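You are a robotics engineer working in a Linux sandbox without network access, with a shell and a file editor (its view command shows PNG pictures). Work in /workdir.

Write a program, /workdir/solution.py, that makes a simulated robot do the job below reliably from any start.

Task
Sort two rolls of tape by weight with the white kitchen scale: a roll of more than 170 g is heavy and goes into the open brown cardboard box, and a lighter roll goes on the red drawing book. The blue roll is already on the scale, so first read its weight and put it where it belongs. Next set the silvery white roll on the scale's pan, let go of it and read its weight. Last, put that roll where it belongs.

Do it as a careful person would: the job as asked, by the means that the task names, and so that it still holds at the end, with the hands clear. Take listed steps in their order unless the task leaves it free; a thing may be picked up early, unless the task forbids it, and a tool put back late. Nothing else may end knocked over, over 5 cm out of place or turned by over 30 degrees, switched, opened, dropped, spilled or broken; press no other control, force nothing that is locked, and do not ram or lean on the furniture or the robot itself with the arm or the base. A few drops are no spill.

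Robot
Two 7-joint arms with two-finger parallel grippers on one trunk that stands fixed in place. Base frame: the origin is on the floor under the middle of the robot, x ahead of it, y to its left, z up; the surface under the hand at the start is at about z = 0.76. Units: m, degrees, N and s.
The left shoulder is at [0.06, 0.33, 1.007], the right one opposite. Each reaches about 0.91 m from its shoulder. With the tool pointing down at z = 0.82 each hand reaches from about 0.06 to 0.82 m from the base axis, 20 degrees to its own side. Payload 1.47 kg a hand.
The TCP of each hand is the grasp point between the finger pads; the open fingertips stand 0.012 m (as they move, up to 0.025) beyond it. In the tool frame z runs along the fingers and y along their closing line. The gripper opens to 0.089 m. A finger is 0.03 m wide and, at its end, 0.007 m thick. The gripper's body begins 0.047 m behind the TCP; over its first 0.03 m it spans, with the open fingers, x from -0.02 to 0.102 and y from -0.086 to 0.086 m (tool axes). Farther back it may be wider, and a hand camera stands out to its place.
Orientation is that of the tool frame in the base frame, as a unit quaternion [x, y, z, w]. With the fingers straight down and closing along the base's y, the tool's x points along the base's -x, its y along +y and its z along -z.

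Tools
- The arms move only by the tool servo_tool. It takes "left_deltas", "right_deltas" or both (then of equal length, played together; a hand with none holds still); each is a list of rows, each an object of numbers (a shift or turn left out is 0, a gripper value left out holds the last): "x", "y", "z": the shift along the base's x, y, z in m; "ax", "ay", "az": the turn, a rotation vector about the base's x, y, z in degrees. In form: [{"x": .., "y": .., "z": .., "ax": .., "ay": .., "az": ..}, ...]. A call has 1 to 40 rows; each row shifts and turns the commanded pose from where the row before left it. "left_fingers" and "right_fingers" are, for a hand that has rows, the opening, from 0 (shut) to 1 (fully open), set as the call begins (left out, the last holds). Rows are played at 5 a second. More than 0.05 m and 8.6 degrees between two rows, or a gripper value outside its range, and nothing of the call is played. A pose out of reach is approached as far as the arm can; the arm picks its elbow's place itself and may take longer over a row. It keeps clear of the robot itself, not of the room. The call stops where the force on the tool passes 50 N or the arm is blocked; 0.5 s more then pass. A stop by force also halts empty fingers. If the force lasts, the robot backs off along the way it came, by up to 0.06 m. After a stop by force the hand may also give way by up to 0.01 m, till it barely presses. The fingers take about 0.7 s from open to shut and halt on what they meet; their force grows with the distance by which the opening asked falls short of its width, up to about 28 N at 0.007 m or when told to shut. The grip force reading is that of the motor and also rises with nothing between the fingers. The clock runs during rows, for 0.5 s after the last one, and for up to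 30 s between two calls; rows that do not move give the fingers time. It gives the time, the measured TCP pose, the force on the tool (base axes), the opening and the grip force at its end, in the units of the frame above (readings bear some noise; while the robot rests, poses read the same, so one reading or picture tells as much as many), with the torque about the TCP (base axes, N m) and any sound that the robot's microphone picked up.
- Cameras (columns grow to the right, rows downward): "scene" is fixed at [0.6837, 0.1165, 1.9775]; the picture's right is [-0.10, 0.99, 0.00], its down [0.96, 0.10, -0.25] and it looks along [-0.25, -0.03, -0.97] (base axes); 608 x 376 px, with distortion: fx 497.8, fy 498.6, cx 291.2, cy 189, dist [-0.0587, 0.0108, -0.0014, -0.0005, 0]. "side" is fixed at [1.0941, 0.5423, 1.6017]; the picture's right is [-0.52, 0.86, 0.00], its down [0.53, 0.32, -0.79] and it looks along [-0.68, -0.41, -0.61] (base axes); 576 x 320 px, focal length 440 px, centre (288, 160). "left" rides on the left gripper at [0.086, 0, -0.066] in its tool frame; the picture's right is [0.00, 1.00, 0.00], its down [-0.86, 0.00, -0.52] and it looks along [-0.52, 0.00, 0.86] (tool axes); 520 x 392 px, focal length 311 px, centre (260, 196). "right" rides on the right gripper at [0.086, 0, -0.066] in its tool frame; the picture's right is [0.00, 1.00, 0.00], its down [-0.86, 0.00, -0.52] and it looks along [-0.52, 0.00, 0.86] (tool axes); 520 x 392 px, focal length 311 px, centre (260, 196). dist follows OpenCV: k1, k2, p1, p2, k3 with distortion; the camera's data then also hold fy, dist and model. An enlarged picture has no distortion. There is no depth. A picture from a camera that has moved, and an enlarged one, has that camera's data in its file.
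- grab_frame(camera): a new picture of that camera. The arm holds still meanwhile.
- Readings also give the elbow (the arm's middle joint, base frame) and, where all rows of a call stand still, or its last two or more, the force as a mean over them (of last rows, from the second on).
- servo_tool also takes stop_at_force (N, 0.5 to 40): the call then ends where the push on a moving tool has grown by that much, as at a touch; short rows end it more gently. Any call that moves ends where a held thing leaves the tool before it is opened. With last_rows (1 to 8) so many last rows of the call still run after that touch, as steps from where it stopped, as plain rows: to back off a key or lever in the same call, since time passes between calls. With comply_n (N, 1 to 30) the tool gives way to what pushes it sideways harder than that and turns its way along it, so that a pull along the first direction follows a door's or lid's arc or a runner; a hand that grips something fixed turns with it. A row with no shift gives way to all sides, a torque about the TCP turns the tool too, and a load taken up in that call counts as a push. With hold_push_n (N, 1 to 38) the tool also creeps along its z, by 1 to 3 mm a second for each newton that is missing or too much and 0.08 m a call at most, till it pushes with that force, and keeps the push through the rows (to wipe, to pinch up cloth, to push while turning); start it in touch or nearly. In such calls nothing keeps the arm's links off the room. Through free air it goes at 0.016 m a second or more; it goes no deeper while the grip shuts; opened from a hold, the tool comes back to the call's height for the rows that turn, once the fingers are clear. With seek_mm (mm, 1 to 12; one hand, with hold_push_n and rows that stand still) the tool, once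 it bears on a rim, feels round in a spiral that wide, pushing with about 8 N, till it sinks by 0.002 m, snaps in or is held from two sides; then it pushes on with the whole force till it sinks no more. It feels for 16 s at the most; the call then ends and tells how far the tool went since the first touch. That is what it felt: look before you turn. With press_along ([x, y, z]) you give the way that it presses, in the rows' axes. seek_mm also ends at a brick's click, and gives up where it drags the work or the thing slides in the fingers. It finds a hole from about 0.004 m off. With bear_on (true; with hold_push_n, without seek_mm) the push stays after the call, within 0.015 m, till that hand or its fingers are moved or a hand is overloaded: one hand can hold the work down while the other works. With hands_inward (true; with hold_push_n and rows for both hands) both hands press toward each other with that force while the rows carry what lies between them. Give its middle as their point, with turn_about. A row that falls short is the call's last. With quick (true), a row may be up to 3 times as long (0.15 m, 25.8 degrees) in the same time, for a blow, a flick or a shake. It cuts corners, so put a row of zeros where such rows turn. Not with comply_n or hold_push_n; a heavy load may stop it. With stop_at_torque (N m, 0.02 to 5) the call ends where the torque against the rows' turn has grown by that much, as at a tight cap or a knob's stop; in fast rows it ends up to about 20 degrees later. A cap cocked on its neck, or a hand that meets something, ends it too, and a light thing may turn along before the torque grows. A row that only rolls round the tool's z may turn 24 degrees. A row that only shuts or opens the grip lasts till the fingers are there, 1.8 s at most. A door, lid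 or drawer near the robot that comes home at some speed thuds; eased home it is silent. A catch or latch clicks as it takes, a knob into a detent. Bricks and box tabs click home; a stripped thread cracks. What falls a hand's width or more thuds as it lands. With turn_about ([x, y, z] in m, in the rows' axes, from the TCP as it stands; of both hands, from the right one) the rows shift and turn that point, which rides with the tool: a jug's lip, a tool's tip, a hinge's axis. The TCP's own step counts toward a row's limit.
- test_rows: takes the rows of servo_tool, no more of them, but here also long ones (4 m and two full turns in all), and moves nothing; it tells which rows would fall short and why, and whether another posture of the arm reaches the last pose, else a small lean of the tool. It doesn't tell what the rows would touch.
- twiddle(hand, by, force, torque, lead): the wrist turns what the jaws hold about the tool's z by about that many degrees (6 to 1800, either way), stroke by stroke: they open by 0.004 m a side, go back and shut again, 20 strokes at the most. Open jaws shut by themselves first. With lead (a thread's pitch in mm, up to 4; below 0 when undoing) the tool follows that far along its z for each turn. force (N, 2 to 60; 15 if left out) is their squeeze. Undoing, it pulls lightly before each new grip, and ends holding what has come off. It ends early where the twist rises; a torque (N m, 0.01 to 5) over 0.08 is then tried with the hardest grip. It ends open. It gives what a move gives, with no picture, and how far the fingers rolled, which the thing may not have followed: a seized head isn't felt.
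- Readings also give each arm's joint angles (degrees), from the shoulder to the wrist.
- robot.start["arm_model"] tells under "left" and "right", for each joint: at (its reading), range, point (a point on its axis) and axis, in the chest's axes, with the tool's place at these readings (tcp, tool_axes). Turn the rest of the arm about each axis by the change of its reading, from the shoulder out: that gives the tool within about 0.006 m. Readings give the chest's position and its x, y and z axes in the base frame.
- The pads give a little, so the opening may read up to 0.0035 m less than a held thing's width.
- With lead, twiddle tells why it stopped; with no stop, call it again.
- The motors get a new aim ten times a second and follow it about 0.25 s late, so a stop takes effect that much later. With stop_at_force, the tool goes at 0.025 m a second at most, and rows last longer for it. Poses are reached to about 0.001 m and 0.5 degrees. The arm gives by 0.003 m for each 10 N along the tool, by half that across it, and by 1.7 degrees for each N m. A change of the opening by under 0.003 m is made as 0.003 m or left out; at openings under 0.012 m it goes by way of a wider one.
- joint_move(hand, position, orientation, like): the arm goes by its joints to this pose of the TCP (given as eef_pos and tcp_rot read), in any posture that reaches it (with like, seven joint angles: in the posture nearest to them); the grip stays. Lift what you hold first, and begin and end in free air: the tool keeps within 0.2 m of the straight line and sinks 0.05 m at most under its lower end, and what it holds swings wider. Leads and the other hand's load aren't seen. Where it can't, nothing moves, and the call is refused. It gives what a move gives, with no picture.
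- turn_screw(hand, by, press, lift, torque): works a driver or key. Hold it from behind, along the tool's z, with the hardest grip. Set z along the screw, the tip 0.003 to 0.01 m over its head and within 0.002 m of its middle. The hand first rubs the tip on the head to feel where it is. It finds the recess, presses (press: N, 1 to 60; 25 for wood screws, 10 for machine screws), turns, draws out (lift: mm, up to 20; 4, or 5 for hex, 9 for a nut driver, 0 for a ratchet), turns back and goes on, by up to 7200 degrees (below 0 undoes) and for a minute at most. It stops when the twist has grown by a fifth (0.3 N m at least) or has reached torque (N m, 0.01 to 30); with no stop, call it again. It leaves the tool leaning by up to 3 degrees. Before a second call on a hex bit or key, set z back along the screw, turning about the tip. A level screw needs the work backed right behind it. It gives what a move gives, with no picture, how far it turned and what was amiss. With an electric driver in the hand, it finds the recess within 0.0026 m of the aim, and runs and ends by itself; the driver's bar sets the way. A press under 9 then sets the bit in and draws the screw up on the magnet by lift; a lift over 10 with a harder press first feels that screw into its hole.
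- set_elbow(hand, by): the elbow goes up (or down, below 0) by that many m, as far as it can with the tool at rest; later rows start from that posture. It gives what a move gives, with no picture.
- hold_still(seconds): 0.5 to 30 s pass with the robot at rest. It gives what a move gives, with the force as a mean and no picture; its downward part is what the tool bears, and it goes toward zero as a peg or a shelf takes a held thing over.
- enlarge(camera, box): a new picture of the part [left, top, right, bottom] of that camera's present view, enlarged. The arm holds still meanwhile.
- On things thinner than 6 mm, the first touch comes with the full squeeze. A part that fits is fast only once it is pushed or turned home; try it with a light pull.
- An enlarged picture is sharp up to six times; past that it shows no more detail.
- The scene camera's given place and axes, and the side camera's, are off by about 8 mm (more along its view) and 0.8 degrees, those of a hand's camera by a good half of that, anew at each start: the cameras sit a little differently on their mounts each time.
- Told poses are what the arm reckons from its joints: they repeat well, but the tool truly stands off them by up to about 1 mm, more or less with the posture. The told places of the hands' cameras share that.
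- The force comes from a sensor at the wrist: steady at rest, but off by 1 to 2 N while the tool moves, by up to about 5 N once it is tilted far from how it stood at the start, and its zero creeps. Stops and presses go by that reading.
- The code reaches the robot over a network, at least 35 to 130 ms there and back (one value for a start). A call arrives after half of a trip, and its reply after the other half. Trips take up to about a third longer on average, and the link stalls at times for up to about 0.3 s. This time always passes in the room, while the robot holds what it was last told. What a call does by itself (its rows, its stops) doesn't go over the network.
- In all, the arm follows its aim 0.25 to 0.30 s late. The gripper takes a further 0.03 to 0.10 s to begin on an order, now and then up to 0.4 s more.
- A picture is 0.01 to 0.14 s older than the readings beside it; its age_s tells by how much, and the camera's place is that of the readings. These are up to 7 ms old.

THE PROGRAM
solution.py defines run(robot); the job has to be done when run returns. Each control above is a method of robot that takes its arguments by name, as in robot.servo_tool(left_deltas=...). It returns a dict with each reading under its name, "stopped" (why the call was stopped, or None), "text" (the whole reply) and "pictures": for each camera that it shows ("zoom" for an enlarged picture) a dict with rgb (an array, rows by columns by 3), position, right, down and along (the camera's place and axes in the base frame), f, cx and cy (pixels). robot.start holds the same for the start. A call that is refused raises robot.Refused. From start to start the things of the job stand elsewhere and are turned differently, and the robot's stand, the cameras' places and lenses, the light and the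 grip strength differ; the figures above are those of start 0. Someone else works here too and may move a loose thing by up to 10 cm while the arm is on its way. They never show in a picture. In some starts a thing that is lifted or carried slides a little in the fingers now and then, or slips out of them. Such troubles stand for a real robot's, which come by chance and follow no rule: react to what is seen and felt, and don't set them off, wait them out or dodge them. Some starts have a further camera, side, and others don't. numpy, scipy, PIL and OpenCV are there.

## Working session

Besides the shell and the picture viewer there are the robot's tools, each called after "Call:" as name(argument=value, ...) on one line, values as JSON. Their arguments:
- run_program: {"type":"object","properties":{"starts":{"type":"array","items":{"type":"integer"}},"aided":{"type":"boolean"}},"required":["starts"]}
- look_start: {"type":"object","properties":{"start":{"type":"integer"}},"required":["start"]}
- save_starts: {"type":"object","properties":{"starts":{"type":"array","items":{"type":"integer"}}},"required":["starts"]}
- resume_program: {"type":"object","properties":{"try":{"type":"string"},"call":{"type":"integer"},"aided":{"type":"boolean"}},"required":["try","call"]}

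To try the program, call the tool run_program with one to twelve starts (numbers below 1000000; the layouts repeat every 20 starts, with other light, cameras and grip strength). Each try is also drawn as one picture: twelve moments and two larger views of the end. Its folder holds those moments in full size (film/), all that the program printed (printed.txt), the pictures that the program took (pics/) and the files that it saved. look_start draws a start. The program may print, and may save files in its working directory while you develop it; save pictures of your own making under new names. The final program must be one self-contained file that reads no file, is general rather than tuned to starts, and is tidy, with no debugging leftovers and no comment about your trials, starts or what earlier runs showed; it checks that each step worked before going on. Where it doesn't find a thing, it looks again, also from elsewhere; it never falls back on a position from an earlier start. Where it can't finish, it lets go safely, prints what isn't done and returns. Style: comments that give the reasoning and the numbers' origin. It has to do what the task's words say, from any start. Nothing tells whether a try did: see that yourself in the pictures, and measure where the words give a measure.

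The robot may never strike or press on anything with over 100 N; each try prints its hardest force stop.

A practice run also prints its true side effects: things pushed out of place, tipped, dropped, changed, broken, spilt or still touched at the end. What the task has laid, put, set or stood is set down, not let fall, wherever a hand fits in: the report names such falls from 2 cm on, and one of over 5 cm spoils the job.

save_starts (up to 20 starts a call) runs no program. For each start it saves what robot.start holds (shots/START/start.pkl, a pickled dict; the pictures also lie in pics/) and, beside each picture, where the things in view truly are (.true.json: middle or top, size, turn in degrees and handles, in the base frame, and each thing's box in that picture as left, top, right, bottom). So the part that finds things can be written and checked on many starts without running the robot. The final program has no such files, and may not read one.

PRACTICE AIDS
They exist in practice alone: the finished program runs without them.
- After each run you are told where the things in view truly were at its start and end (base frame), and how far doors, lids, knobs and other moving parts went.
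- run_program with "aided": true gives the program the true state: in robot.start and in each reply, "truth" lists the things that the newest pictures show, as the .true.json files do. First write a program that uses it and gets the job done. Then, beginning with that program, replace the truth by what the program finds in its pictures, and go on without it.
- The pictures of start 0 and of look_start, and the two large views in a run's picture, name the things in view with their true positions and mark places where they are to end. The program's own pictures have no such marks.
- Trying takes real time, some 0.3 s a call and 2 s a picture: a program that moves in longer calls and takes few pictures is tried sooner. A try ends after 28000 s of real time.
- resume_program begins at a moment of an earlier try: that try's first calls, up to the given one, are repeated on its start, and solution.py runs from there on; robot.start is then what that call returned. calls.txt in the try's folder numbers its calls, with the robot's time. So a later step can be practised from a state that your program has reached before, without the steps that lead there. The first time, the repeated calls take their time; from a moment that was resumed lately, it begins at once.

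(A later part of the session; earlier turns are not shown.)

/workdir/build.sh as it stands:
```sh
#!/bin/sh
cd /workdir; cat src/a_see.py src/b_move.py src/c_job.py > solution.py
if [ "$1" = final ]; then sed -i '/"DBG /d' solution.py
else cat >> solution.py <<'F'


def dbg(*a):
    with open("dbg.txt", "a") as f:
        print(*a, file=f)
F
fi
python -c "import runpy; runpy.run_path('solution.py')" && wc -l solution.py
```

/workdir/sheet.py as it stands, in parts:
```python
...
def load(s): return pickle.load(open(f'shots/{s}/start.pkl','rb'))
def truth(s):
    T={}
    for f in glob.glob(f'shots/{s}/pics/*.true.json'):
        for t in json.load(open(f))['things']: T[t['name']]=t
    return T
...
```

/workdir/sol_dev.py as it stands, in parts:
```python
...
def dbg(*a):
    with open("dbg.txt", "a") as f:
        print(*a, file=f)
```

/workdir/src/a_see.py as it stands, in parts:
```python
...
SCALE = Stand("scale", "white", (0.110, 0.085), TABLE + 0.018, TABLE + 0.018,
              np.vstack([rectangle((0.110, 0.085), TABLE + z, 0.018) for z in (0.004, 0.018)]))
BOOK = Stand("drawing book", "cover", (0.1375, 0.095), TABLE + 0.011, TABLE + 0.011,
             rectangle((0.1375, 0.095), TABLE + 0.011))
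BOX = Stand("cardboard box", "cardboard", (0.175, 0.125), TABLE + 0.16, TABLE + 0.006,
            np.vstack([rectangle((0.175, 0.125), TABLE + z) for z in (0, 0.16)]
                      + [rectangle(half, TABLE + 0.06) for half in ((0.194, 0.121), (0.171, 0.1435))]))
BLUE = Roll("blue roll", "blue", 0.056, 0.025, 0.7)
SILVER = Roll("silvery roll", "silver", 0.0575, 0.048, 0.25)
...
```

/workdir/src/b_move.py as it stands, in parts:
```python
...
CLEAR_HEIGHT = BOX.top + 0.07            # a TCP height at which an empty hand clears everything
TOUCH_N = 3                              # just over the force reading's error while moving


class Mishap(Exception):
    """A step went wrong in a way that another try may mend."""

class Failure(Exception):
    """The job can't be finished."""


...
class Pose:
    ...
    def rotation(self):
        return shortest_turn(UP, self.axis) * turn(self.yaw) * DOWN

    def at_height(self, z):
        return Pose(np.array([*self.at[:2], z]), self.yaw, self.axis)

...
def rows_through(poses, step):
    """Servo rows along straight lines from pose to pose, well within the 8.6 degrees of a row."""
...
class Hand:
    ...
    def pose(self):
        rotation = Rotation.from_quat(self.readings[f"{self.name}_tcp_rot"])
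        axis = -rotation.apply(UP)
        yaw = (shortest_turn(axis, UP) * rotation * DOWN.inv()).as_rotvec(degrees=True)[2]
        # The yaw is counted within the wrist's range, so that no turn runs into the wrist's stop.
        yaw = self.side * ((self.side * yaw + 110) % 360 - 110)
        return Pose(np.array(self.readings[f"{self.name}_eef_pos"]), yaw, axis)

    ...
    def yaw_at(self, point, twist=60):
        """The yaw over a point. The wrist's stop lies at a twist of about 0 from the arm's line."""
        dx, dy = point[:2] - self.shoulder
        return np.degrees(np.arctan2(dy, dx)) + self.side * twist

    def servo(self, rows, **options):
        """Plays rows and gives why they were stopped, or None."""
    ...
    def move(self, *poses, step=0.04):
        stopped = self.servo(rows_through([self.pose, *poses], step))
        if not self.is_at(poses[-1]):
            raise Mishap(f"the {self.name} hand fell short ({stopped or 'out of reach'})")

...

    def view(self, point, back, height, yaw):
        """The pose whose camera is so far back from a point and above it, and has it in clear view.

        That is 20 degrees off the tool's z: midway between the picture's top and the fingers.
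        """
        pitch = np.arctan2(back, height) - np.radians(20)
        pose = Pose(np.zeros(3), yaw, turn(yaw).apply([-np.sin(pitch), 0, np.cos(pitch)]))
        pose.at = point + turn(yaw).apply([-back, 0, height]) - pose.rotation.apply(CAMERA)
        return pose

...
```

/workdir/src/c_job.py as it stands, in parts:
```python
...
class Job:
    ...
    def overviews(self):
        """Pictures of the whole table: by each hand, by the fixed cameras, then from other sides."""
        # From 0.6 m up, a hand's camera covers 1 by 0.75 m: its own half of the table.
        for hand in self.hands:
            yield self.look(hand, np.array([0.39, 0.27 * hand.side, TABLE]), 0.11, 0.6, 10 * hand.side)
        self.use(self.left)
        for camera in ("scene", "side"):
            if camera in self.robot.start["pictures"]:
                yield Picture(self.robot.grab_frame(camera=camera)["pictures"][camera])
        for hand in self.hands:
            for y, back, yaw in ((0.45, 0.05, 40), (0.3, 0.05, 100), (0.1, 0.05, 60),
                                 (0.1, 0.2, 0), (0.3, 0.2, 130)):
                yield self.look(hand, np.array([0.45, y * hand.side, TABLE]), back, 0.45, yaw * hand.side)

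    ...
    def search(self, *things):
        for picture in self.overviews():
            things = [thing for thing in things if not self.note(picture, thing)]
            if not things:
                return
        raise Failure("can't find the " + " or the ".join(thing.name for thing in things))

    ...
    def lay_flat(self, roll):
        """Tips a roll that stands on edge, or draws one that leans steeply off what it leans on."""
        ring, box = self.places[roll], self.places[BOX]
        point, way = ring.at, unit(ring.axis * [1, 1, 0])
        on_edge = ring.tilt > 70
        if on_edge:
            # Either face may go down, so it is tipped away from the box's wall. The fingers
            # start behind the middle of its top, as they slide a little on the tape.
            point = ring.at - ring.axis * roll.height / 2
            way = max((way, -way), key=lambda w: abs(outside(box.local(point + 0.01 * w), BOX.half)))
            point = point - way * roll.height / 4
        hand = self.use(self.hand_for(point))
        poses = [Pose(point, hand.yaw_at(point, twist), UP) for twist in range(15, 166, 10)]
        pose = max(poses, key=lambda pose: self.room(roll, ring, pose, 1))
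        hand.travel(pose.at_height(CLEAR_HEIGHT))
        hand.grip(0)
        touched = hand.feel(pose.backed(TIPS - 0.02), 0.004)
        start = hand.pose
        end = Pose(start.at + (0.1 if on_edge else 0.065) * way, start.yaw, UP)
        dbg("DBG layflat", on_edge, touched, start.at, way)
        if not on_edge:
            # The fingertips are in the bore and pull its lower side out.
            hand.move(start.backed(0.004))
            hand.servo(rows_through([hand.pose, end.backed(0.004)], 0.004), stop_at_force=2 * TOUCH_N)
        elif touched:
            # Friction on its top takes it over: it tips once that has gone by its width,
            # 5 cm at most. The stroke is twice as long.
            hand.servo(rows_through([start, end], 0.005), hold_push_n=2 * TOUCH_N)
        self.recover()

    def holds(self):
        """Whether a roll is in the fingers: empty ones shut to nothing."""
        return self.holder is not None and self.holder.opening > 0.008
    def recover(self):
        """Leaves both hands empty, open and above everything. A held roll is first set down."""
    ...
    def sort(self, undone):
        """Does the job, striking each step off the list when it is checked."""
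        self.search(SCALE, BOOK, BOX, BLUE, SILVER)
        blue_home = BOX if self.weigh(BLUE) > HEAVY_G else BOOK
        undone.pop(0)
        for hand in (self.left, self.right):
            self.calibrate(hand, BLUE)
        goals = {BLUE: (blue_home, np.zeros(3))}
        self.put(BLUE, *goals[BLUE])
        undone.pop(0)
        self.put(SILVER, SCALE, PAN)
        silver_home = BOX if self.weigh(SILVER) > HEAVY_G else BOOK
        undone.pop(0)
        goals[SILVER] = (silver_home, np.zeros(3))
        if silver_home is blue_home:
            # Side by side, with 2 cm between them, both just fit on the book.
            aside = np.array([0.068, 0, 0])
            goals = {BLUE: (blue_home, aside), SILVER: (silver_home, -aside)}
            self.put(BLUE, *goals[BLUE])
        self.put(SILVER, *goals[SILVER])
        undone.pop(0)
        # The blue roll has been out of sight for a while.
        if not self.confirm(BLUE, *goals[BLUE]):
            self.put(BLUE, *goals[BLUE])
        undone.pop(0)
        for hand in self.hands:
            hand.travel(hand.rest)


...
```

```bash
cd /workdir && python - <<'E'
import pickle,glob,os,numpy as np
J={'left':[], 'right':[]}; P={'left':[], 'right':[]}
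S=sorted(map(int,os.listdir('shots')))
for s in S:
    d=pickle.load(open(f'shots/{s}/start.pkl','rb'))
    for h in J:
        j=np.array(d[h+'_joint angles']); J[h].append(j); P[h].append(d[h+'_eef_pos'])
        if j[0]<0 or j[6]>-100 or abs(j[4])>45 or np.abs(np.abs(d[h+'_tcp_rot'])-[0,1,0,0]).max()>0.01: print(s,h,np.round(d[h+'_eef_pos'],2),np.round(j).astype(int),np.round(d[h+'_elbow'],2),d[h+'_tcp_rot'])
print(len(S))
for h in J:
    a=np.array(J[h]); a=a[a[:,6]<0]; print(h,a.min(0),a.max(0),np.min(P[h],0),np.max(P[h],0))
d=pickle.load(open('shots/0/start.pkl','rb')); print(d['arm_model']['right'])
E
for h in "left.*0.33 *0.47" "right.*0.33 *-0.47"; do grep -h "servo $h" runs/014*/dbg.txt | sed 's/.*\] -\?[0-9]* 0\.0[0-9]* //' | cut -c1-90 | head -12; echo; done
```

```text
50 left [0.4  0.38 1.16] [-68 -34  38 107  20 100 149] [0.04 0.2  1.27] [0.001, 1.0, 0.0, 0.0]
110 left [0.32 0.33 1.17] [-58 -47  29 114  22 108 149] [-0.01  0.16  1.24] [-0.002, 1.0, -0.001, -0.001]
218 left [0.44 0.43 1.14] [-67 -21  41 104  14  92 153] [0.06 0.25 1.29] [0.0, 1.0, 0.0, 0.0]
230 left [0.43 0.43 1.14] [-70 -25  40 106  16  93 149] [0.06 0.24 1.29] [0.0, 1.0, 0.0, 0.0]
290 left [0.44 0.36 1.16] [-78 -31  50 101  24 100 152] [0.07 0.2  1.27] [0.0, 1.0, 0.0, 0.0]
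121
left [  46.3  -51.7  -46.7   83.8  -31.6   94.  -153.9] [  88.9  -13.1  -11.1  119.7   -3.3  121.3 -128.6] [0.2889 0.1322 1.1316] [0.4434 0.43   1.2407]
right [  10.7  -28.8  -27.5   74.5  -12.9   89.8 -147.6] [  69.6    7.5   21.8  109.8    1.5  108.6 -128.8] [ 0.3124 -0.1677  1.1328] [ 0.4861 -0.0033  1.2401]
{'at': [32.68, -6.44, 3.7, 79.78, 0.42, 106.65, -143.54], 'range': [[-175.0, 175.0], [-116.0, 118.0], [-175.0, 175.0], [-3.0, 181.0], [-175.0, 175.0], [-95.0, 178.0], [-175.0, 175.0]], 'point': [[0.06, -0.33, 0.0], [0.06, -0.33, 0.0], [0.0324, -0.3477, 0.2912], [0.0743, -0.3168, 0.297], [0.32, -0.1344, 0.4694], [0.32, -0.1344, 0.4694], [0.3811, -0.0892, 0.3724]], 'axis': [[0.0, 0.0, 1.0], [-0.5399, 0.8417, 0.0], [-0.0944, -0.0605, 0.9937], [-0.5928, 0.8053, -0.0072], [0.7704, 0.5696, 0.2865], [-0.5945, 0.8041, -0.0002], [0.0001, -0.0001, -1.0]], 'slides': [False, False, False, False, False, False, False], 'tcp': [0.3811, -0.0893, 0.2226], 'tool_axes': [[-1.0, -0.0002, -0.0001], [-0.0002, 1.0, -0.0001], [0.0001, -0.0001, -1.0]]}
[44.3, -42.2, -36.9, 101.4, -25.6, 112.7, -114.9] [-0.037, 0.4678, 1.252] [0.0, 0.0, 0.1] 
[27.9, -35.9, -31.6, 102.8, -18.4, 107.8, -124.2] [-0.047, 0.418, 1.2711] [0.0, -0.2, -0.1
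[35.3, -38.5, -34.1, 102.4, -21.8, 109.7, -120.0] [-0.0441, 0.44, 1.2632] [0.1, -0.2, 0.1]
[27.3, -35.7, -31.0, 102.8, -18.2, 107.8, -124.6] [-0.047, 0.416, 1.2711] [0.2, 0.0, -0.2]
[12.4, -31.5, -24.0, 103.4, -12.5, 105.4, -131.5] [-0.045, 0.3752, 1.2821] [-0.2, 0.0, 0.0
[0.6, -29.2, -17.3, 103.5, -8.9, 104.3, -136.9] [-0.039, 0.347, 1.287] [-0.3, 0.0, 0.2] No
[8.3, -30.1, -21.8, 103.0, -11.2, 105.3, -133.6] [-0.041, 0.3639, 1.285] [-0.2, 0.0, 0.2] 
[11.5, -31.2, -23.6, 103.3, -12.1, 105.3, -132.6] [-0.0439, 0.3729, 1.2819] [0.1, -0.5, 0.
[38.5, -39.8, -35.2, 102.1, -23.0, 110.6, -118.3] [-0.0419, 0.45, 1.2591] [-0.1, 0.2, -0.1
[23.6, -34.2, -29.6, 102.6, -16.6, 107.3, -126.8] [-0.0461, 0.4049, 1.2751] [-0.5, 0.1, -0
[27.8, -35.5, -31.4, 102.5, -18.6, 107.9, -124.4] [-0.0451, 0.4172, 1.2719] [0.5, 0.0, -0.

[27.3, -35.7, -31.1, 102.7, -18.3, 107.8, -124.5] [-0.0468, -0.4159, 1.2709] [0.2, 0.0, -0
[25.1, -34.7, -30.1, 102.5, -17.6, 107.5, -126.0] [-0.0461, -0.4089, 1.2739] [0.2, -0.4, -
[27.3, -35.2, -31.2, 102.3, -18.2, 108.2, -124.6] [-0.0451, -0.4151, 1.2719] [0.0, -0.5, 0
[16.8, -32.3, -26.3, 103.0, -14.2, 106.2, -129.8] [-0.045, -0.386, 1.28] [-0.2, 0.0, -0.2]
[10.5, -30.9, -22.9, 103.2, -11.8, 105.2, -132.7] [-0.043, -0.3699, 1.2829] [0.1, 0.4, -0.
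[10.5, -31.0, -23.0, 103.3, -11.9, 105.2, -132.4] [-0.0442, -0.37, 1.283] [-0.1, 0.0, 0.1]
[11.4, -31.5, -23.5, 103.5, -12.1, 105.1, -132.1] [-0.0461, -0.373, 1.2821] [0.4, 0.0, 0.0
[0.9, -29.2, -17.6, 103.5, -8.7, 104.3, -136.7] [-0.0389, -0.3471, 1.287] [0.2, 0.3, 0.1] 
[9.1, -30.5, -22.2, 103.2, -11.4, 105.2, -133.3] [-0.042, -0.3659, 1.2841] [0.4, 0.0, -0.2
[7.1, -30.4, -21.1, 103.4, -10.7, 104.8, -134.0] [-0.0429, -0.3619, 1.284] [0.3, 0.2, 0.1]
[19.4, -33.1, -27.5, 103.1, -15.3, 106.3, -128.6] [-0.0459, -0.393, 1.2781] [-0.1, 0.0, -0
[21.3, -33.7, -28.4, 102.9, -15.8, 106.7, -127.8] [-0.0468, -0.3981, 1.2757] [0.3, 0.1, -0
```

```bash
cd /workdir && python - <<'E'
def edit(fn, pairs):
    s=open(fn).read()
    for a,b in pairs:
        assert s.count(a)==1,(fn,a,s.count(a))
        s=s.replace(a,b)
    open(fn,'w').write(s)
edit('src/b_move.py',[
('''TOUCH_N = 3                              # just over the force reading's error while moving
''','''TOUCH_N = 3                              # just over the force reading's error while moving
# The joint angles of either arm (they are mirror images) at rest, with the elbow up and outward.
POSTURE = [38, -40, -35, 102, -23, 110, -118]
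'''),
('''class Failure(Exception):
''','''class Shortfall(Mishap):
    """A hand didn't get to where it was sent."""


class Failure(Exception):
'''),
('''raise Mishap(f"the {self.name} hand fell short''','''raise Shortfall(f"the {self.name} hand fell short'''),
('''        """The yaw over a point. The wrist's stop lies at a twist of about 0 from the arm's line."""''',
 '''        """The yaw over a point. In POSTURE the wrist's stop is at a twist of about 0 from the arm's line."""'''),
('''    def view(self, point, back, height, yaw):
''','''    def unwind(self):
        """Goes to rest by the joints, into POSTURE.

        Rows keep to the posture that the arm has. With its elbow inward and its wrist wound
        the other way, it would lack half of the yaws that the job needs.
        """
        # A joint move may sag by 5 cm, so it begins from well over everything.
        self.servo(rows_through([self.pose, self.pose.at_height(self.rest.at[2])], 0.04))
        try:
            self.readings = self.robot.joint_move(hand=self.name, position=self.rest.at.tolist(),
                                                  orientation=self.rest.rotation.as_quat().tolist(), like=POSTURE)
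            dbg("DBG unwind", self.name, self.readings["t"], self.readings[self.name + "_joint angles"], self.readings[self.name + "_elbow"], self.readings["stopped"])
        except self.robot.Refused as refusal:
            print(f"The {self.name} arm keeps its posture: {refusal}")

    def view(self, point, back, height, yaw):
'''),
])
edit('src/c_job.py',[
('''                self.recover()
        raise Failure(f"can't get the''','''                self.recover()
                if isinstance(mishap, Shortfall):
                    self.active.unwind()
        raise Failure(f"can't get the'''),
('''        self.search(SCALE, BOOK, BOX, BLUE, SILVER)
''','''        for hand in self.hands:
            hand.unwind()
        self.search(SCALE, BOOK, BOX, BLUE, SILVER)
'''),
])
E
./build.sh; python - <<'E'
import pickle,os,numpy as np,collections
from sheet import truth
from scipy.spatial.transform import Rotation as R
V=collections.defaultdict(list)
for s in sorted(map(int,os.listdir('shots'))):
    d=pickle.load(open(f'shots/{s}/start.pkl','rb'))
    V['chest'].append(d['chest position']); V['axes'].append(np.ravel(d['chest axes']))
    for h in('left','right'):
        p=d['pictures'][h]; r=R.from_quat(d[h+'_tcp_rot'])
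        V['cam'].append([*r.inv().apply(np.array(p['position'])-d[h+'_eef_pos']),*r.inv().apply(p['along']),p['f'],*p['rgb'].shape[:2],p.get('dist') is not None])
        V['open'].append([d[h+'_opening']]); V['shoulder'].append(np.abs(d['arm_model'][h]['point'][0]))
    T=truth(s)
    for n in('masking tape','duct tape','drawing book','open cardboard box','kitchen scale'):
        if n in T: V[n].append([*T[n]['centre'],*T[n]['size']])
np.set_printoptions(precision=3,suppress=True,linewidth=200)
for k,v in V.items(): print(k,len(v),np.min(v,0),np.max(v,0))
E
```

```text
1035 solution.py
chest 121 [-0.    -0.     1.007] [0.    0.    1.007]
axes 121 [ 1. -0.  0.  0.  1.  0.  0.  0.  1.] [1. 0. 0. 0. 1. 0. 0. 0. 1.]
cam 242 [  0.082  -0.001  -0.067  -0.519  -0.004   0.855 311.    392.    520.      0.   ] [  0.089   0.001  -0.06   -0.515   0.003   0.858 311.    392.    520.      0.   ]
open 242 [0.089] [0.089]
shoulder 242 [0.06 0.33 0.  ] [0.06 0.33 0.  ]
masking tape 121 [ 0.378 -0.13   0.79   0.112  0.112  0.025] [ 0.478 -0.03   0.79   0.112  0.112  0.025]
duct tape 121 [0.274 0.057 0.784 0.115 0.115 0.048] [0.576 0.196 0.784 0.115 0.115 0.048]
drawing book 121 [ 0.324 -0.403  0.765  0.19   0.275  0.011] [ 0.556 -0.27   0.765  0.19   0.275  0.011]
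open cardboard box 121 [0.382 0.327 0.84  0.388 0.287 0.16 ] [0.512 0.436 0.84  0.388 0.287 0.16 ]
kitchen scale 94 [ 0.36  -0.13   0.769  0.17   0.22   0.018] [ 0.46  -0.03   0.769  0.17   0.22   0.018]
```

Call:
run_program(starts=[110,218,290,50,230])

```text
start 110: the program ran to its end; ended at 212 s after 119 calls; force stops 0; side effects: none; picture: runs/022_start110/film.png
truly, at the start (base frame, m): masking tape middle [0.378, -0.03, 0.79], turned -90.0 degrees; drawing book middle [0.43, -0.295, 0.765], turned 40.0 degrees; duct tape middle [0.333, 0.196, 0.784], turned -81.0 degrees; kitchen scale pan top [0.378, -0.03, 0.778], turned -90.0 degrees; open cardboard box middle [0.382, 0.427, 0.84], turned 0.0 degrees; kitchen scale tare button middle [0.274, -0.085, 0.779], slid to -0.0 (shut 0.0, open 0.002); kitchen scale middle [0.36, -0.03, 0.769], turned -90.0 degrees
truly, at the end (base frame, m): masking tape middle [0.433, -0.292, 0.783], turned -134.0 degrees; drawing book middle [0.43, -0.295, 0.765], turned 40.0 degrees; duct tape middle [0.377, 0.457, 0.79], turned -79.0 degrees; kitchen scale pan top [0.378, -0.03, 0.778], turned -90.0 degrees; open cardboard box middle [0.382, 0.427, 0.84], turned 0.0 degrees; fan rotor middle [0.557, 0.748, 1.022], turned to -0.0 degrees (shut 0.0, open 360.0)
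truly, parts that move: kitchen scale tare button slides from 0 (shut) to 2 (open) mm: -0 at the start, -0 to -0 on the way, -0 at the end; fan rotor turns from 0 (shut) to 360 (open) degrees: -0 at the start, -0 to -0 on the way, -0 at the end; first castor fork turns from 0 (shut) to 360 (open) degrees: -0 at the start, -0 to -0 on the way, -0 at the end; first castor wheel turns from 0 (shut) to 360 (open) degrees: -0 at the start, -0 to -0 on the way, -0 at the end; second castor fork turns from 0 (shut) to 360 (open) degrees: -0 at the start, -0 to -0 on the way, -0 at the end; second castor wheel turns from 0 (shut) to 360 (open) degrees: 0 at the start, 0 to 0 on the way, 0 at the end
The blue roll weighs 100 g.
Trying again, as the blue roll isn't where it was.
The silvery roll weighs 240 g.
Both rolls are sorted.

start 218: the program ran to its end; ended at 199 s after 108 calls; force stops 0; side effects: none; picture: runs/022_start218/film.png
truly, at the start (base frame, m): masking tape middle [0.428, -0.03, 0.79], turned -90.0 degrees; drawing book middle [0.379, -0.27, 0.765], turned -99.0 degrees; duct tape middle [0.357, 0.151, 0.784], turned -121.0 degrees; kitchen scale pan top [0.428, -0.03, 0.778], turned -90.0 degrees; open cardboard box middle [0.432, 0.427, 0.84], turned 0.0 degrees; fan rotor middle [0.607, 0.748, 1.022], turned to -0.0 degrees (shut 0.0, open 360.0); paper offcut middle [0.612, 0.39, 0.76], its own corners [[0.665, 0.379, 0.76], [0.561, 0.41, 0.76], [0.559, 0.401, 0.76], [0.662, 0.37, 0.76]], 100% lying open; paper offcut middle [0.628, 0.451, 0.76], its own corners [[0.581, 0.518, 0.76], [0.667, 0.38, 0.76], [0.676, 0.385, 0.76], [0.589, 0.523, 0.76]], 100% lying open; paper offcut middle [0.639, 0.362, 0.76], its own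 corners [[0.611, 0.459, 0.76], [0.658, 0.264, 0.76], [0.667, 0.266, 0.76], [0.62, 0.461, 0.76]], 100% lying open; paper offcut middle [0.637, 0.313, 0.76], its own corners [[0.66, 0.339, 0.76], [0.607, 0.293, 0.76], [0.614, 0.286, 0.76], [0.666, 0.332, 0.76]], 100% lying open; paper offcut middle [0.633, 0.291, 0.76], its own corners [[0.6, 0.352, 0.76], [0.658, 0.225, 0.76], [0.666, 0.229, 0.76], [0.608, 0.356, 0.76]], 100% lying open
truly, at the end (base frame, m): masking tape middle [0.378, -0.269, 0.783], turned -137.0 degrees; drawing book middle [0.379, -0.27, 0.765], turned -99.0 degrees; duct tape middle [0.429, 0.457, 0.79], turned -109.0 degrees; kitchen scale pan top [0.428, -0.03, 0.778], turned -90.0 degrees; open cardboard box middle [0.432, 0.427, 0.84], turned 0.0 degrees; fan rotor middle [0.607, 0.748, 1.022], turned to -0.0 degrees (shut 0.0, open 360.0)
truly, parts that move: fan rotor turns from 0 (shut) to 360 (open) degrees: -0 at the start, -0 to -0 on the way, -0 at the end; kitchen scale tare button slides from 0 (shut) to 2 (open) mm: -0 at the start, -0 to -0 on the way, -0 at the end; first castor fork turns from 0 (shut) to 360 (open) degrees: -0 at the start, -0 to -0 on the way, -0 at the end; first castor wheel turns from 0 (shut) to 360 (open) degrees: -0 at the start, -0 to -0 on the way, -0 at the end; second castor fork turns from 0 (shut) to 360 (open) degrees: -0 at the start, -0 to -0 on the way, -0 at the end
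The blue roll weighs 100 g.
The silvery roll weighs 240 g.
Both rolls are sorted.

start 290: the program ran to its end; ended at 202 s after 108 calls; force stops 0; side effects: none; picture: runs/022_start290/film.png
truly, at the start (base frame, m): masking tape middle [0.378, -0.03, 0.79], turned -90.0 degrees; drawing book middle [0.43, -0.295, 0.765], turned 40.0 degrees; duct tape middle [0.333, 0.196, 0.784], turned -81.0 degrees; kitchen scale pan top [0.378, -0.03, 0.778], turned -90.0 degrees; open cardboard box middle [0.382, 0.427, 0.84], turned 0.0 degrees; paper offcut middle [0.589, 0.362, 0.76], its own corners [[0.561, 0.458, 0.76], [0.608, 0.264, 0.76], [0.617, 0.266, 0.76], [0.57, 0.461, 0.76]], 100% lying open; paper offcut middle [0.587, 0.312, 0.76], its own corners [[0.61, 0.339, 0.76], [0.557, 0.293, 0.76], [0.564, 0.286, 0.76], [0.616, 0.332, 0.76]], 100% lying open; paper offcut middle [0.583, 0.29, 0.76], its own corners [[0.55, 0.352, 0.76], [0.608, 0.225, 0.76], [0.616, 0.229, 0.76], [0.559, 0.356, 0.76]], 100% lying open; paper offcut middle [0.578, 0.451, 0.76], its own corners [[0.531, 0.518, 0.76], [0.618, 0.38, 0.76], [0.626, 0.385, 0.76], [0.539, 0.523, 0.76]], 100% lying open; paper offcut middle [0.642, 0.425, 0.76], its own corners [[0.638, 0.448, 0.76], [0.636, 0.402, 0.76], [0.645, 0.401, 0.76], [0.647, 0.448, 0.76]], 100% lying open
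truly, at the end (base frame, m): masking tape middle [0.431, -0.296, 0.783], turned -127.0 degrees; drawing book middle [0.43, -0.295, 0.765], turned 40.0 degrees; duct tape middle [0.374, 0.459, 0.79], turned -78.0 degrees; kitchen scale pan top [0.378, -0.03, 0.778], turned -90.0 degrees; open cardboard box middle [0.382, 0.427, 0.84], turned 0.0 degrees; fan rotor middle [0.557, 0.748, 1.022], turned to -0.0 degrees (shut 0.0, open 360.0); fan dial middle [0.584, 0.795, 1.195], turned to 0.0 degrees (shut 0.0, open 90.0)
truly, parts that move: fan dial turns from 0 (shut) to 90 (open) degrees: 0 at the start, 0 to 0 on the way, 0 at the end; kitchen scale tare button slides from 0 (shut) to 2 (open) mm: -0 at the start, -0 to -0 on the way, -0 at the end; fan rotor turns from 0 (shut) to 360 (open) degrees: -0 at the start, -0 to -0 on the way, -0 at the end; first castor fork turns from 0 (shut) to 360 (open) degrees: -0 at the start, -0 to -0 on the way, -0 at the end; first castor wheel turns from 0 (shut) to 360 (open) degrees: -0 at the start, -0 to -0 on the way, -0 at the end; second castor fork turns from 0 (shut) to 360 (open) degrees: -0 at the start, -0 to -0 on the way, -0 at the end; second castor wheel turns from 0 (shut) to 360 (open) degrees: 0 at the start, 0 to 0 on the way, 0 at the end
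The blue roll weighs 100 g.
The silvery roll weighs 240 g.
Both rolls are sorted.

start 50: the program ran to its end; ended at 185 s after 106 calls; force stops 0; side effects: none; picture: runs/022_start50/film.png
truly, at the start (base frame, m): masking tape middle [0.378, -0.03, 0.79], turned -90.0 degrees; drawing book middle [0.43, -0.295, 0.765], turned 40.0 degrees; duct tape middle [0.333, 0.196, 0.784], turned -81.0 degrees; kitchen scale pan top [0.378, -0.03, 0.778], turned -90.0 degrees; open cardboard box middle [0.382, 0.427, 0.84], turned 0.0 degrees; paper offcut middle [0.562, 0.39, 0.76], its own corners [[0.615, 0.379, 0.76], [0.511, 0.41, 0.76], [0.509, 0.401, 0.76], [0.612, 0.37, 0.76]], 100% lying open; kitchen scale tare button middle [0.274, -0.085, 0.779], slid to -0.0 (shut 0.0, open 0.002); kitchen scale middle [0.36, -0.03, 0.769], turned -90.0 degrees; paper offcut middle [0.589, 0.362, 0.76], its own corners [[0.561, 0.459, 0.76], [0.608, 0.264, 0.76], [0.617, 0.266, 0.76], [0.57, 0.461, 0.76]], 100% lying open; paper offcut middle [0.578, 0.451, 0.76], its own corners [[0.531, 0.518, 0.76], [0.617, 0.38, 0.76], [0.626, 0.385, 0.76], [0.539, 0.523, 0.76]], 100% lying open; paper offcut middle [0.587, 0.313, 0.76], its own corners [[0.61, 0.339, 0.76], [0.557, 0.293, 0.76], [0.564, 0.286, 0.76], [0.616, 0.332, 0.76]], 100% lying open; paper offcut middle [0.583, 0.291, 0.76], its own corners [[0.55, 0.352, 0.76], [0.608, 0.225, 0.76], [0.616, 0.229, 0.76], [0.558, 0.356, 0.76]], 100% lying open
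truly, at the end (base frame, m): masking tape middle [0.429, -0.296, 0.783], turned -130.0 degrees; drawing book middle [0.43, -0.295, 0.765], turned 40.0 degrees; duct tape middle [0.378, 0.456, 0.79], turned -32.0 degrees; kitchen scale pan top [0.378, -0.03, 0.778], turned -90.0 degrees; open cardboard box middle [0.382, 0.427, 0.84], turned 0.0 degrees; fan rotor middle [0.557, 0.748, 1.022], turned to -0.0 degrees (shut 0.0, open 360.0)
truly, parts that move: kitchen scale tare button slides from 0 (shut) to 2 (open) mm: -0 at the start, -0 to -0 on the way, -0 at the end; fan rotor turns from 0 (shut) to 360 (open) degrees: -0 at the start, -0 to -0 on the way, -0 at the end; first castor fork turns from 0 (shut) to 360 (open) degrees: -0 at the start, -0 to -0 on the way, -0 at the end; first castor wheel turns from 0 (shut) to 360 (open) degrees: -0 at the start, -0 to -0 on the way, -0 at the end; second castor fork turns from 0 (shut) to 360 (open) degrees: -0 at the start, -0 to -0 on the way, -0 at the end; second castor wheel turns from 0 (shut) to 360 (open) degrees: 0 at the start, 0 to 0 on the way, 0 at the end
The blue roll weighs 100 g.
The silvery roll weighs 240 g.
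Both rolls are sorted.

start 230: the program ran to its end; ended at 253 s after 146 calls; force stops 0; side effects: none; picture: runs/022_start230/film.png
truly, at the start (base frame, m): masking tape middle [0.378, -0.03, 0.79], turned -90.0 degrees; drawing book middle [0.43, -0.295, 0.765], turned 40.0 degrees; duct tape middle [0.333, 0.196, 0.784], turned -81.0 degrees; kitchen scale pan top [0.378, -0.03, 0.778], turned -90.0 degrees; open cardboard box middle [0.382, 0.427, 0.84], turned 0.0 degrees; fan rotor middle [0.557, 0.748, 1.022], turned to -0.0 degrees (shut 0.0, open 360.0); paper offcut middle [0.562, 0.39, 0.76], its own corners [[0.615, 0.379, 0.76], [0.511, 0.41, 0.76], [0.509, 0.401, 0.76], [0.612, 0.37, 0.76]], 100% lying open; paper offcut middle [0.578, 0.451, 0.76], its own corners [[0.531, 0.518, 0.76], [0.618, 0.38, 0.76], [0.626, 0.385, 0.76], [0.539, 0.523, 0.76]], 100% lying open; paper offcut middle [0.589, 0.362, 0.76], its own corners [[0.561, 0.458, 0.76], [0.608, 0.264, 0.76], [0.617, 0.266, 0.76], [0.57, 0.461, 0.76]], 100% lying open; paper offcut middle [0.587, 0.312, 0.76], its own corners [[0.61, 0.339, 0.76], [0.557, 0.293, 0.76], [0.564, 0.286, 0.76], [0.616, 0.332, 0.76]], 100% lying open; paper offcut middle [0.583, 0.29, 0.76], its own corners [[0.55, 0.352, 0.76], [0.608, 0.225, 0.76], [0.616, 0.229, 0.76], [0.559, 0.356, 0.76]], 100% lying open; paper offcut middle [0.642, 0.425, 0.76], its own corners [[0.638, 0.448, 0.76], [0.636, 0.402, 0.76], [0.645, 0.401, 0.76], [0.647, 0.448, 0.76]], 100% lying open; castor fan middle [0.585, 0.797, 0.999], turned -120.0 degrees; paper offcut middle [0.656, 0.435, 0.76], its own corners [[0.652, 0.454, 0.76], [0.65, 0.416, 0.76], [0.66, 0.415, 0.76], [0.662, 0.454, 0.76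]], 100% lying open; first castor fork middle [0.618, 0.644, 0.799], turned to -0.0 degrees (shut 0.0, open 360.0); kitchen scale tare button middle [0.274, -0.085, 0.779], slid to -0.0 (shut 0.0, open 0.002)
truly, at the end (base frame, m): masking tape middle [0.429, -0.296, 0.783], turned -134.0 degrees; drawing book middle [0.43, -0.295, 0.765], turned 40.0 degrees; duct tape middle [0.376, 0.453, 0.79], turned -79.0 degrees; kitchen scale pan top [0.378, -0.03, 0.778], turned -90.0 degrees; open cardboard box middle [0.382, 0.427, 0.84], turned 0.0 degrees; fan rotor middle [0.557, 0.748, 1.022], turned to -0.0 degrees (shut 0.0, open 360.0)
truly, parts that move: fan rotor turns from 0 (shut) to 360 (open) degrees: -0 at the start, -0 to -0 on the way, -0 at the end; first castor fork turns from 0 (shut) to 360 (open) degrees: -0 at the start, -0 to -0 on the way, -0 at the end; kitchen scale tare button slides from 0 (shut) to 2 (open) mm: -0 at the start, -0 to -0 on the way, -0 at the end; first castor wheel turns from 0 (shut) to 360 (open) degrees: -0 at the start, -0 to -0 on the way, -0 at the end; second castor fork turns from 0 (shut) to 360 (open) degrees: -0 at the start, -0 to -0 on the way, -0 at the end; second castor wheel turns from 0 (shut) to 360 (open) degrees: 0 at the start, 0 to 0 on the way, 0 at the end
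The blue roll weighs 100 g.
Trying again, as the blue roll isn't in the fingers.
Trying again, as the left hand fell short (stopped in row 7 (left hand): the held thing left the tool; the commanded pose is now the measured one).
The silvery roll weighs 240 g.
Both rolls are sorted.
```

```bash
cd /workdir; grep -h unwind runs/022*/dbg.txt | cut -c1-130; python - <<'E'
import glob,re,numpy as np
for h in('left','right'):
    J=[];E=[]
    for f in glob.glob('runs/022*/dbg.txt'):
        for l in open(f):
            if l.startswith('DBG servo '+h):
                m=re.findall(r'\[([^\]]*,[^\]]*)\]',l); J.append(eval(m[0])); E.append(eval(m[1]))
    print(h,np.min(J,0),np.max(J,0),np.min(E,0),np.max(E,0))
E
grep -E "left the tool|plan|note (blue|silvery)|touch" runs/022_start230/dbg.txt | sed 's/\[[^]]*,[^]]*\]//g' | cut -c1-130 | tail -22
```

```text
DBG unwind left 6.9 [37.9, -39.7, -35.0, 102.2, -22.8, 110.4, -118.7] [-0.0429, 0.4479, 1.2599] None
DBG unwind right 9.4 [37.4, -39.3, -34.9, 102.0, -22.6, 110.4, -119.1] [-0.0429, -0.446, 1.261] None
DBG unwind left 7.3 [37.3, -39.5, -34.6, 102.4, -22.9, 110.2, -118.9] [-0.0441, 0.446, 1.2609] None
DBG unwind right 10.5 [37.2, -39.0, -34.7, 102.1, -22.5, 110.2, -119.0] [-0.042, -0.4449, 1.262] None
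DBG unwind left 7.1 [36.6, -39.3, -34.4, 102.3, -22.4, 110.0, -119.4] [-0.044, 0.444, 1.2611] None
DBG unwind right 9.6 [37.3, -39.5, -34.8, 102.2, -22.7, 110.2, -119.1] [-0.0441, -0.4469, 1.2609] None
DBG unwind left 143.5 [37.1, -39.2, -34.8, 102.2, -22.4, 110.2, -119.3] [-0.043, 0.4461, 1.261] None
DBG unwind left 7.1 [37.2, -39.2, -34.7, 102.0, -22.5, 110.3, -119.4] [-0.043, 0.445, 1.2611] None
DBG unwind right 10.4 [37.2, -39.3, -34.7, 102.1, -22.5, 110.1, -119.2] [-0.0431, -0.4462, 1.2611] None
DBG unwind left 7.1 [37.4, -39.3, -34.7, 102.2, -22.7, 110.2, -119.1] [-0.0431, 0.446, 1.2608] None
DBG unwind right 10.3 [37.4, -39.0, -34.7, 102.0, -22.5, 110.3, -119.1] [-0.042, -0.4451, 1.262] None
left [ -80.   -44.7  -47.4   70.1  -27.9   29.3 -160.1] [ 58.9  19.5  51.5 170.7  21.5 127.5 155.9] [-0.0991  0.171   1.25  ] [0.164  0.4481 1.3041]
right [  28.3  -40.1  -43.6   70.6  -23.4   30.7 -161.3] [ 66.2  32.6   8.7 166.7  10.9 127.4 -83.9] [-0.0491 -0.4519  1.2259] [ 0.1649 -0.158   1.3051]
DBG note blue roll [ 0.379 -0.032  0.802] 0.3
DBG plan right -1 0.031 -22 0.031 -60
DBG servo right 70.4 [ 0.39  -0.319  0.897] -60 0.0    stopped in row 9 (right hand): the held thing left the tool; the commanded 
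DBG note blue roll [ 0.42  -0.243  0.795] 0.3
DBG note blue roll [ 0.421 -0.243  0.796] 0.1
DBG plan right -1 0.031 -51 0.031 -60
DBG touch 0.5 
DBG note blue roll [ 0.429 -0.297  0.796] 0.5
DBG note silvery roll [0.335 0.195 0.805] 0.7
DBG plan left 1 0.03 89 0.03 16
DBG servo left 136.3 [0.286 0.198 0.948] 89 0.0    stopped in row 7 (left hand): the held thing left the tool; the commanded pose 
DBG note silvery roll [0.337 0.194 0.805] 0.8
DBG note silvery roll [0.336 0.194 0.806] 0.5
DBG plan left 1 0.03 89 0.03 16
DBG touch 0.1 
DBG note silvery roll [ 0.376 -0.027  0.824] 1.0
DBG note silvery roll [ 0.379 -0.028  0.822] 0.6
DBG note silvery roll [ 0.376 -0.027  0.823] 0.6
DBG plan left 1 0.03 16 0.026 86
DBG touch 4.0 
DBG note silvery roll [0.376 0.454 0.812] 0.9
DBG note blue roll [ 0.429 -0.298  0.796] 0.5
```

View /workdir/runs/022_start230/film.png

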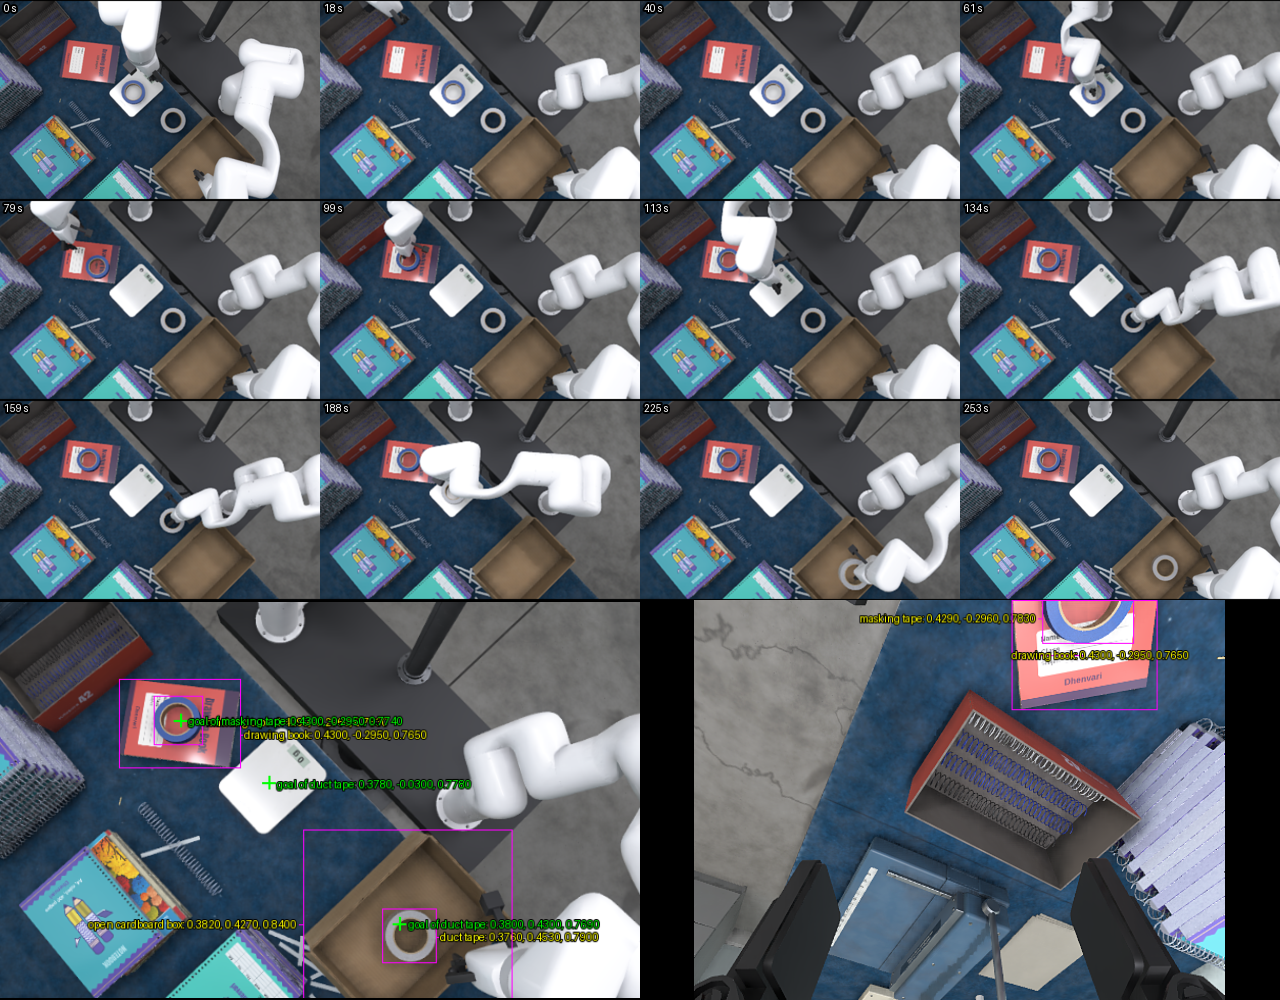

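```bash
cd /workdir && ./build.sh final && cp solution.py final_v2.py && grep -c -i "dbg\|truth\|open(" solution.py; awk 'length>115{print FNR": "length}' solution.py; diff final_v1.py final_v2.py
```

```text
1020 solution.py
0
421a422,423
> # The joint angles of either arm (they are mirror images) at rest, with the elbow up and outward.
> POSTURE = [38, -40, -35, 102, -23, 110, -118]
427a430,433
> class Shortfall(Mishap):
>     """A hand didn't get to where it was sent."""
> 
> 
499c505
<         """The yaw over a point. The wrist's stop lies at a twist of about 0 from the arm's line."""
---
>         """The yaw over a point. In POSTURE the wrist's stop is at a twist of about 0 from the arm's line."""
522c528
<             raise Mishap(f"the {self.name} hand fell short ({stopped or 'out of reach'})")
---
>             raise Shortfall(f"the {self.name} hand fell short ({stopped or 'out of reach'})")
532a539,552
>     def unwind(self):
>         """Goes to rest by the joints, into POSTURE.
> 
>         Rows keep to the posture that the arm has. With its elbow inward and its wrist wound
>         the other way, it would lack half of the yaws that the job needs.
>         """
>         # A joint move may sag by 5 cm, so it begins from well over everything.
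>         self.servo(rows_through([self.pose, self.pose.at_height(self.rest.at[2])], 0.04))
>         try:
>             self.readings = self.robot.joint_move(hand=self.name, position=self.rest.at.tolist(),
>                                                   orientation=self.rest.rotation.as_quat().tolist(), like=POSTURE)
>         except self.robot.Refused as refusal:
>             print(f"The {self.name} arm keeps its posture: {refusal}")
> 
946a967,968
>                 if isinstance(mishap, Shortfall):
>                     self.active.unwind()
956a979,980
>         for hand in self.hands:
>             hand.unwind()
```

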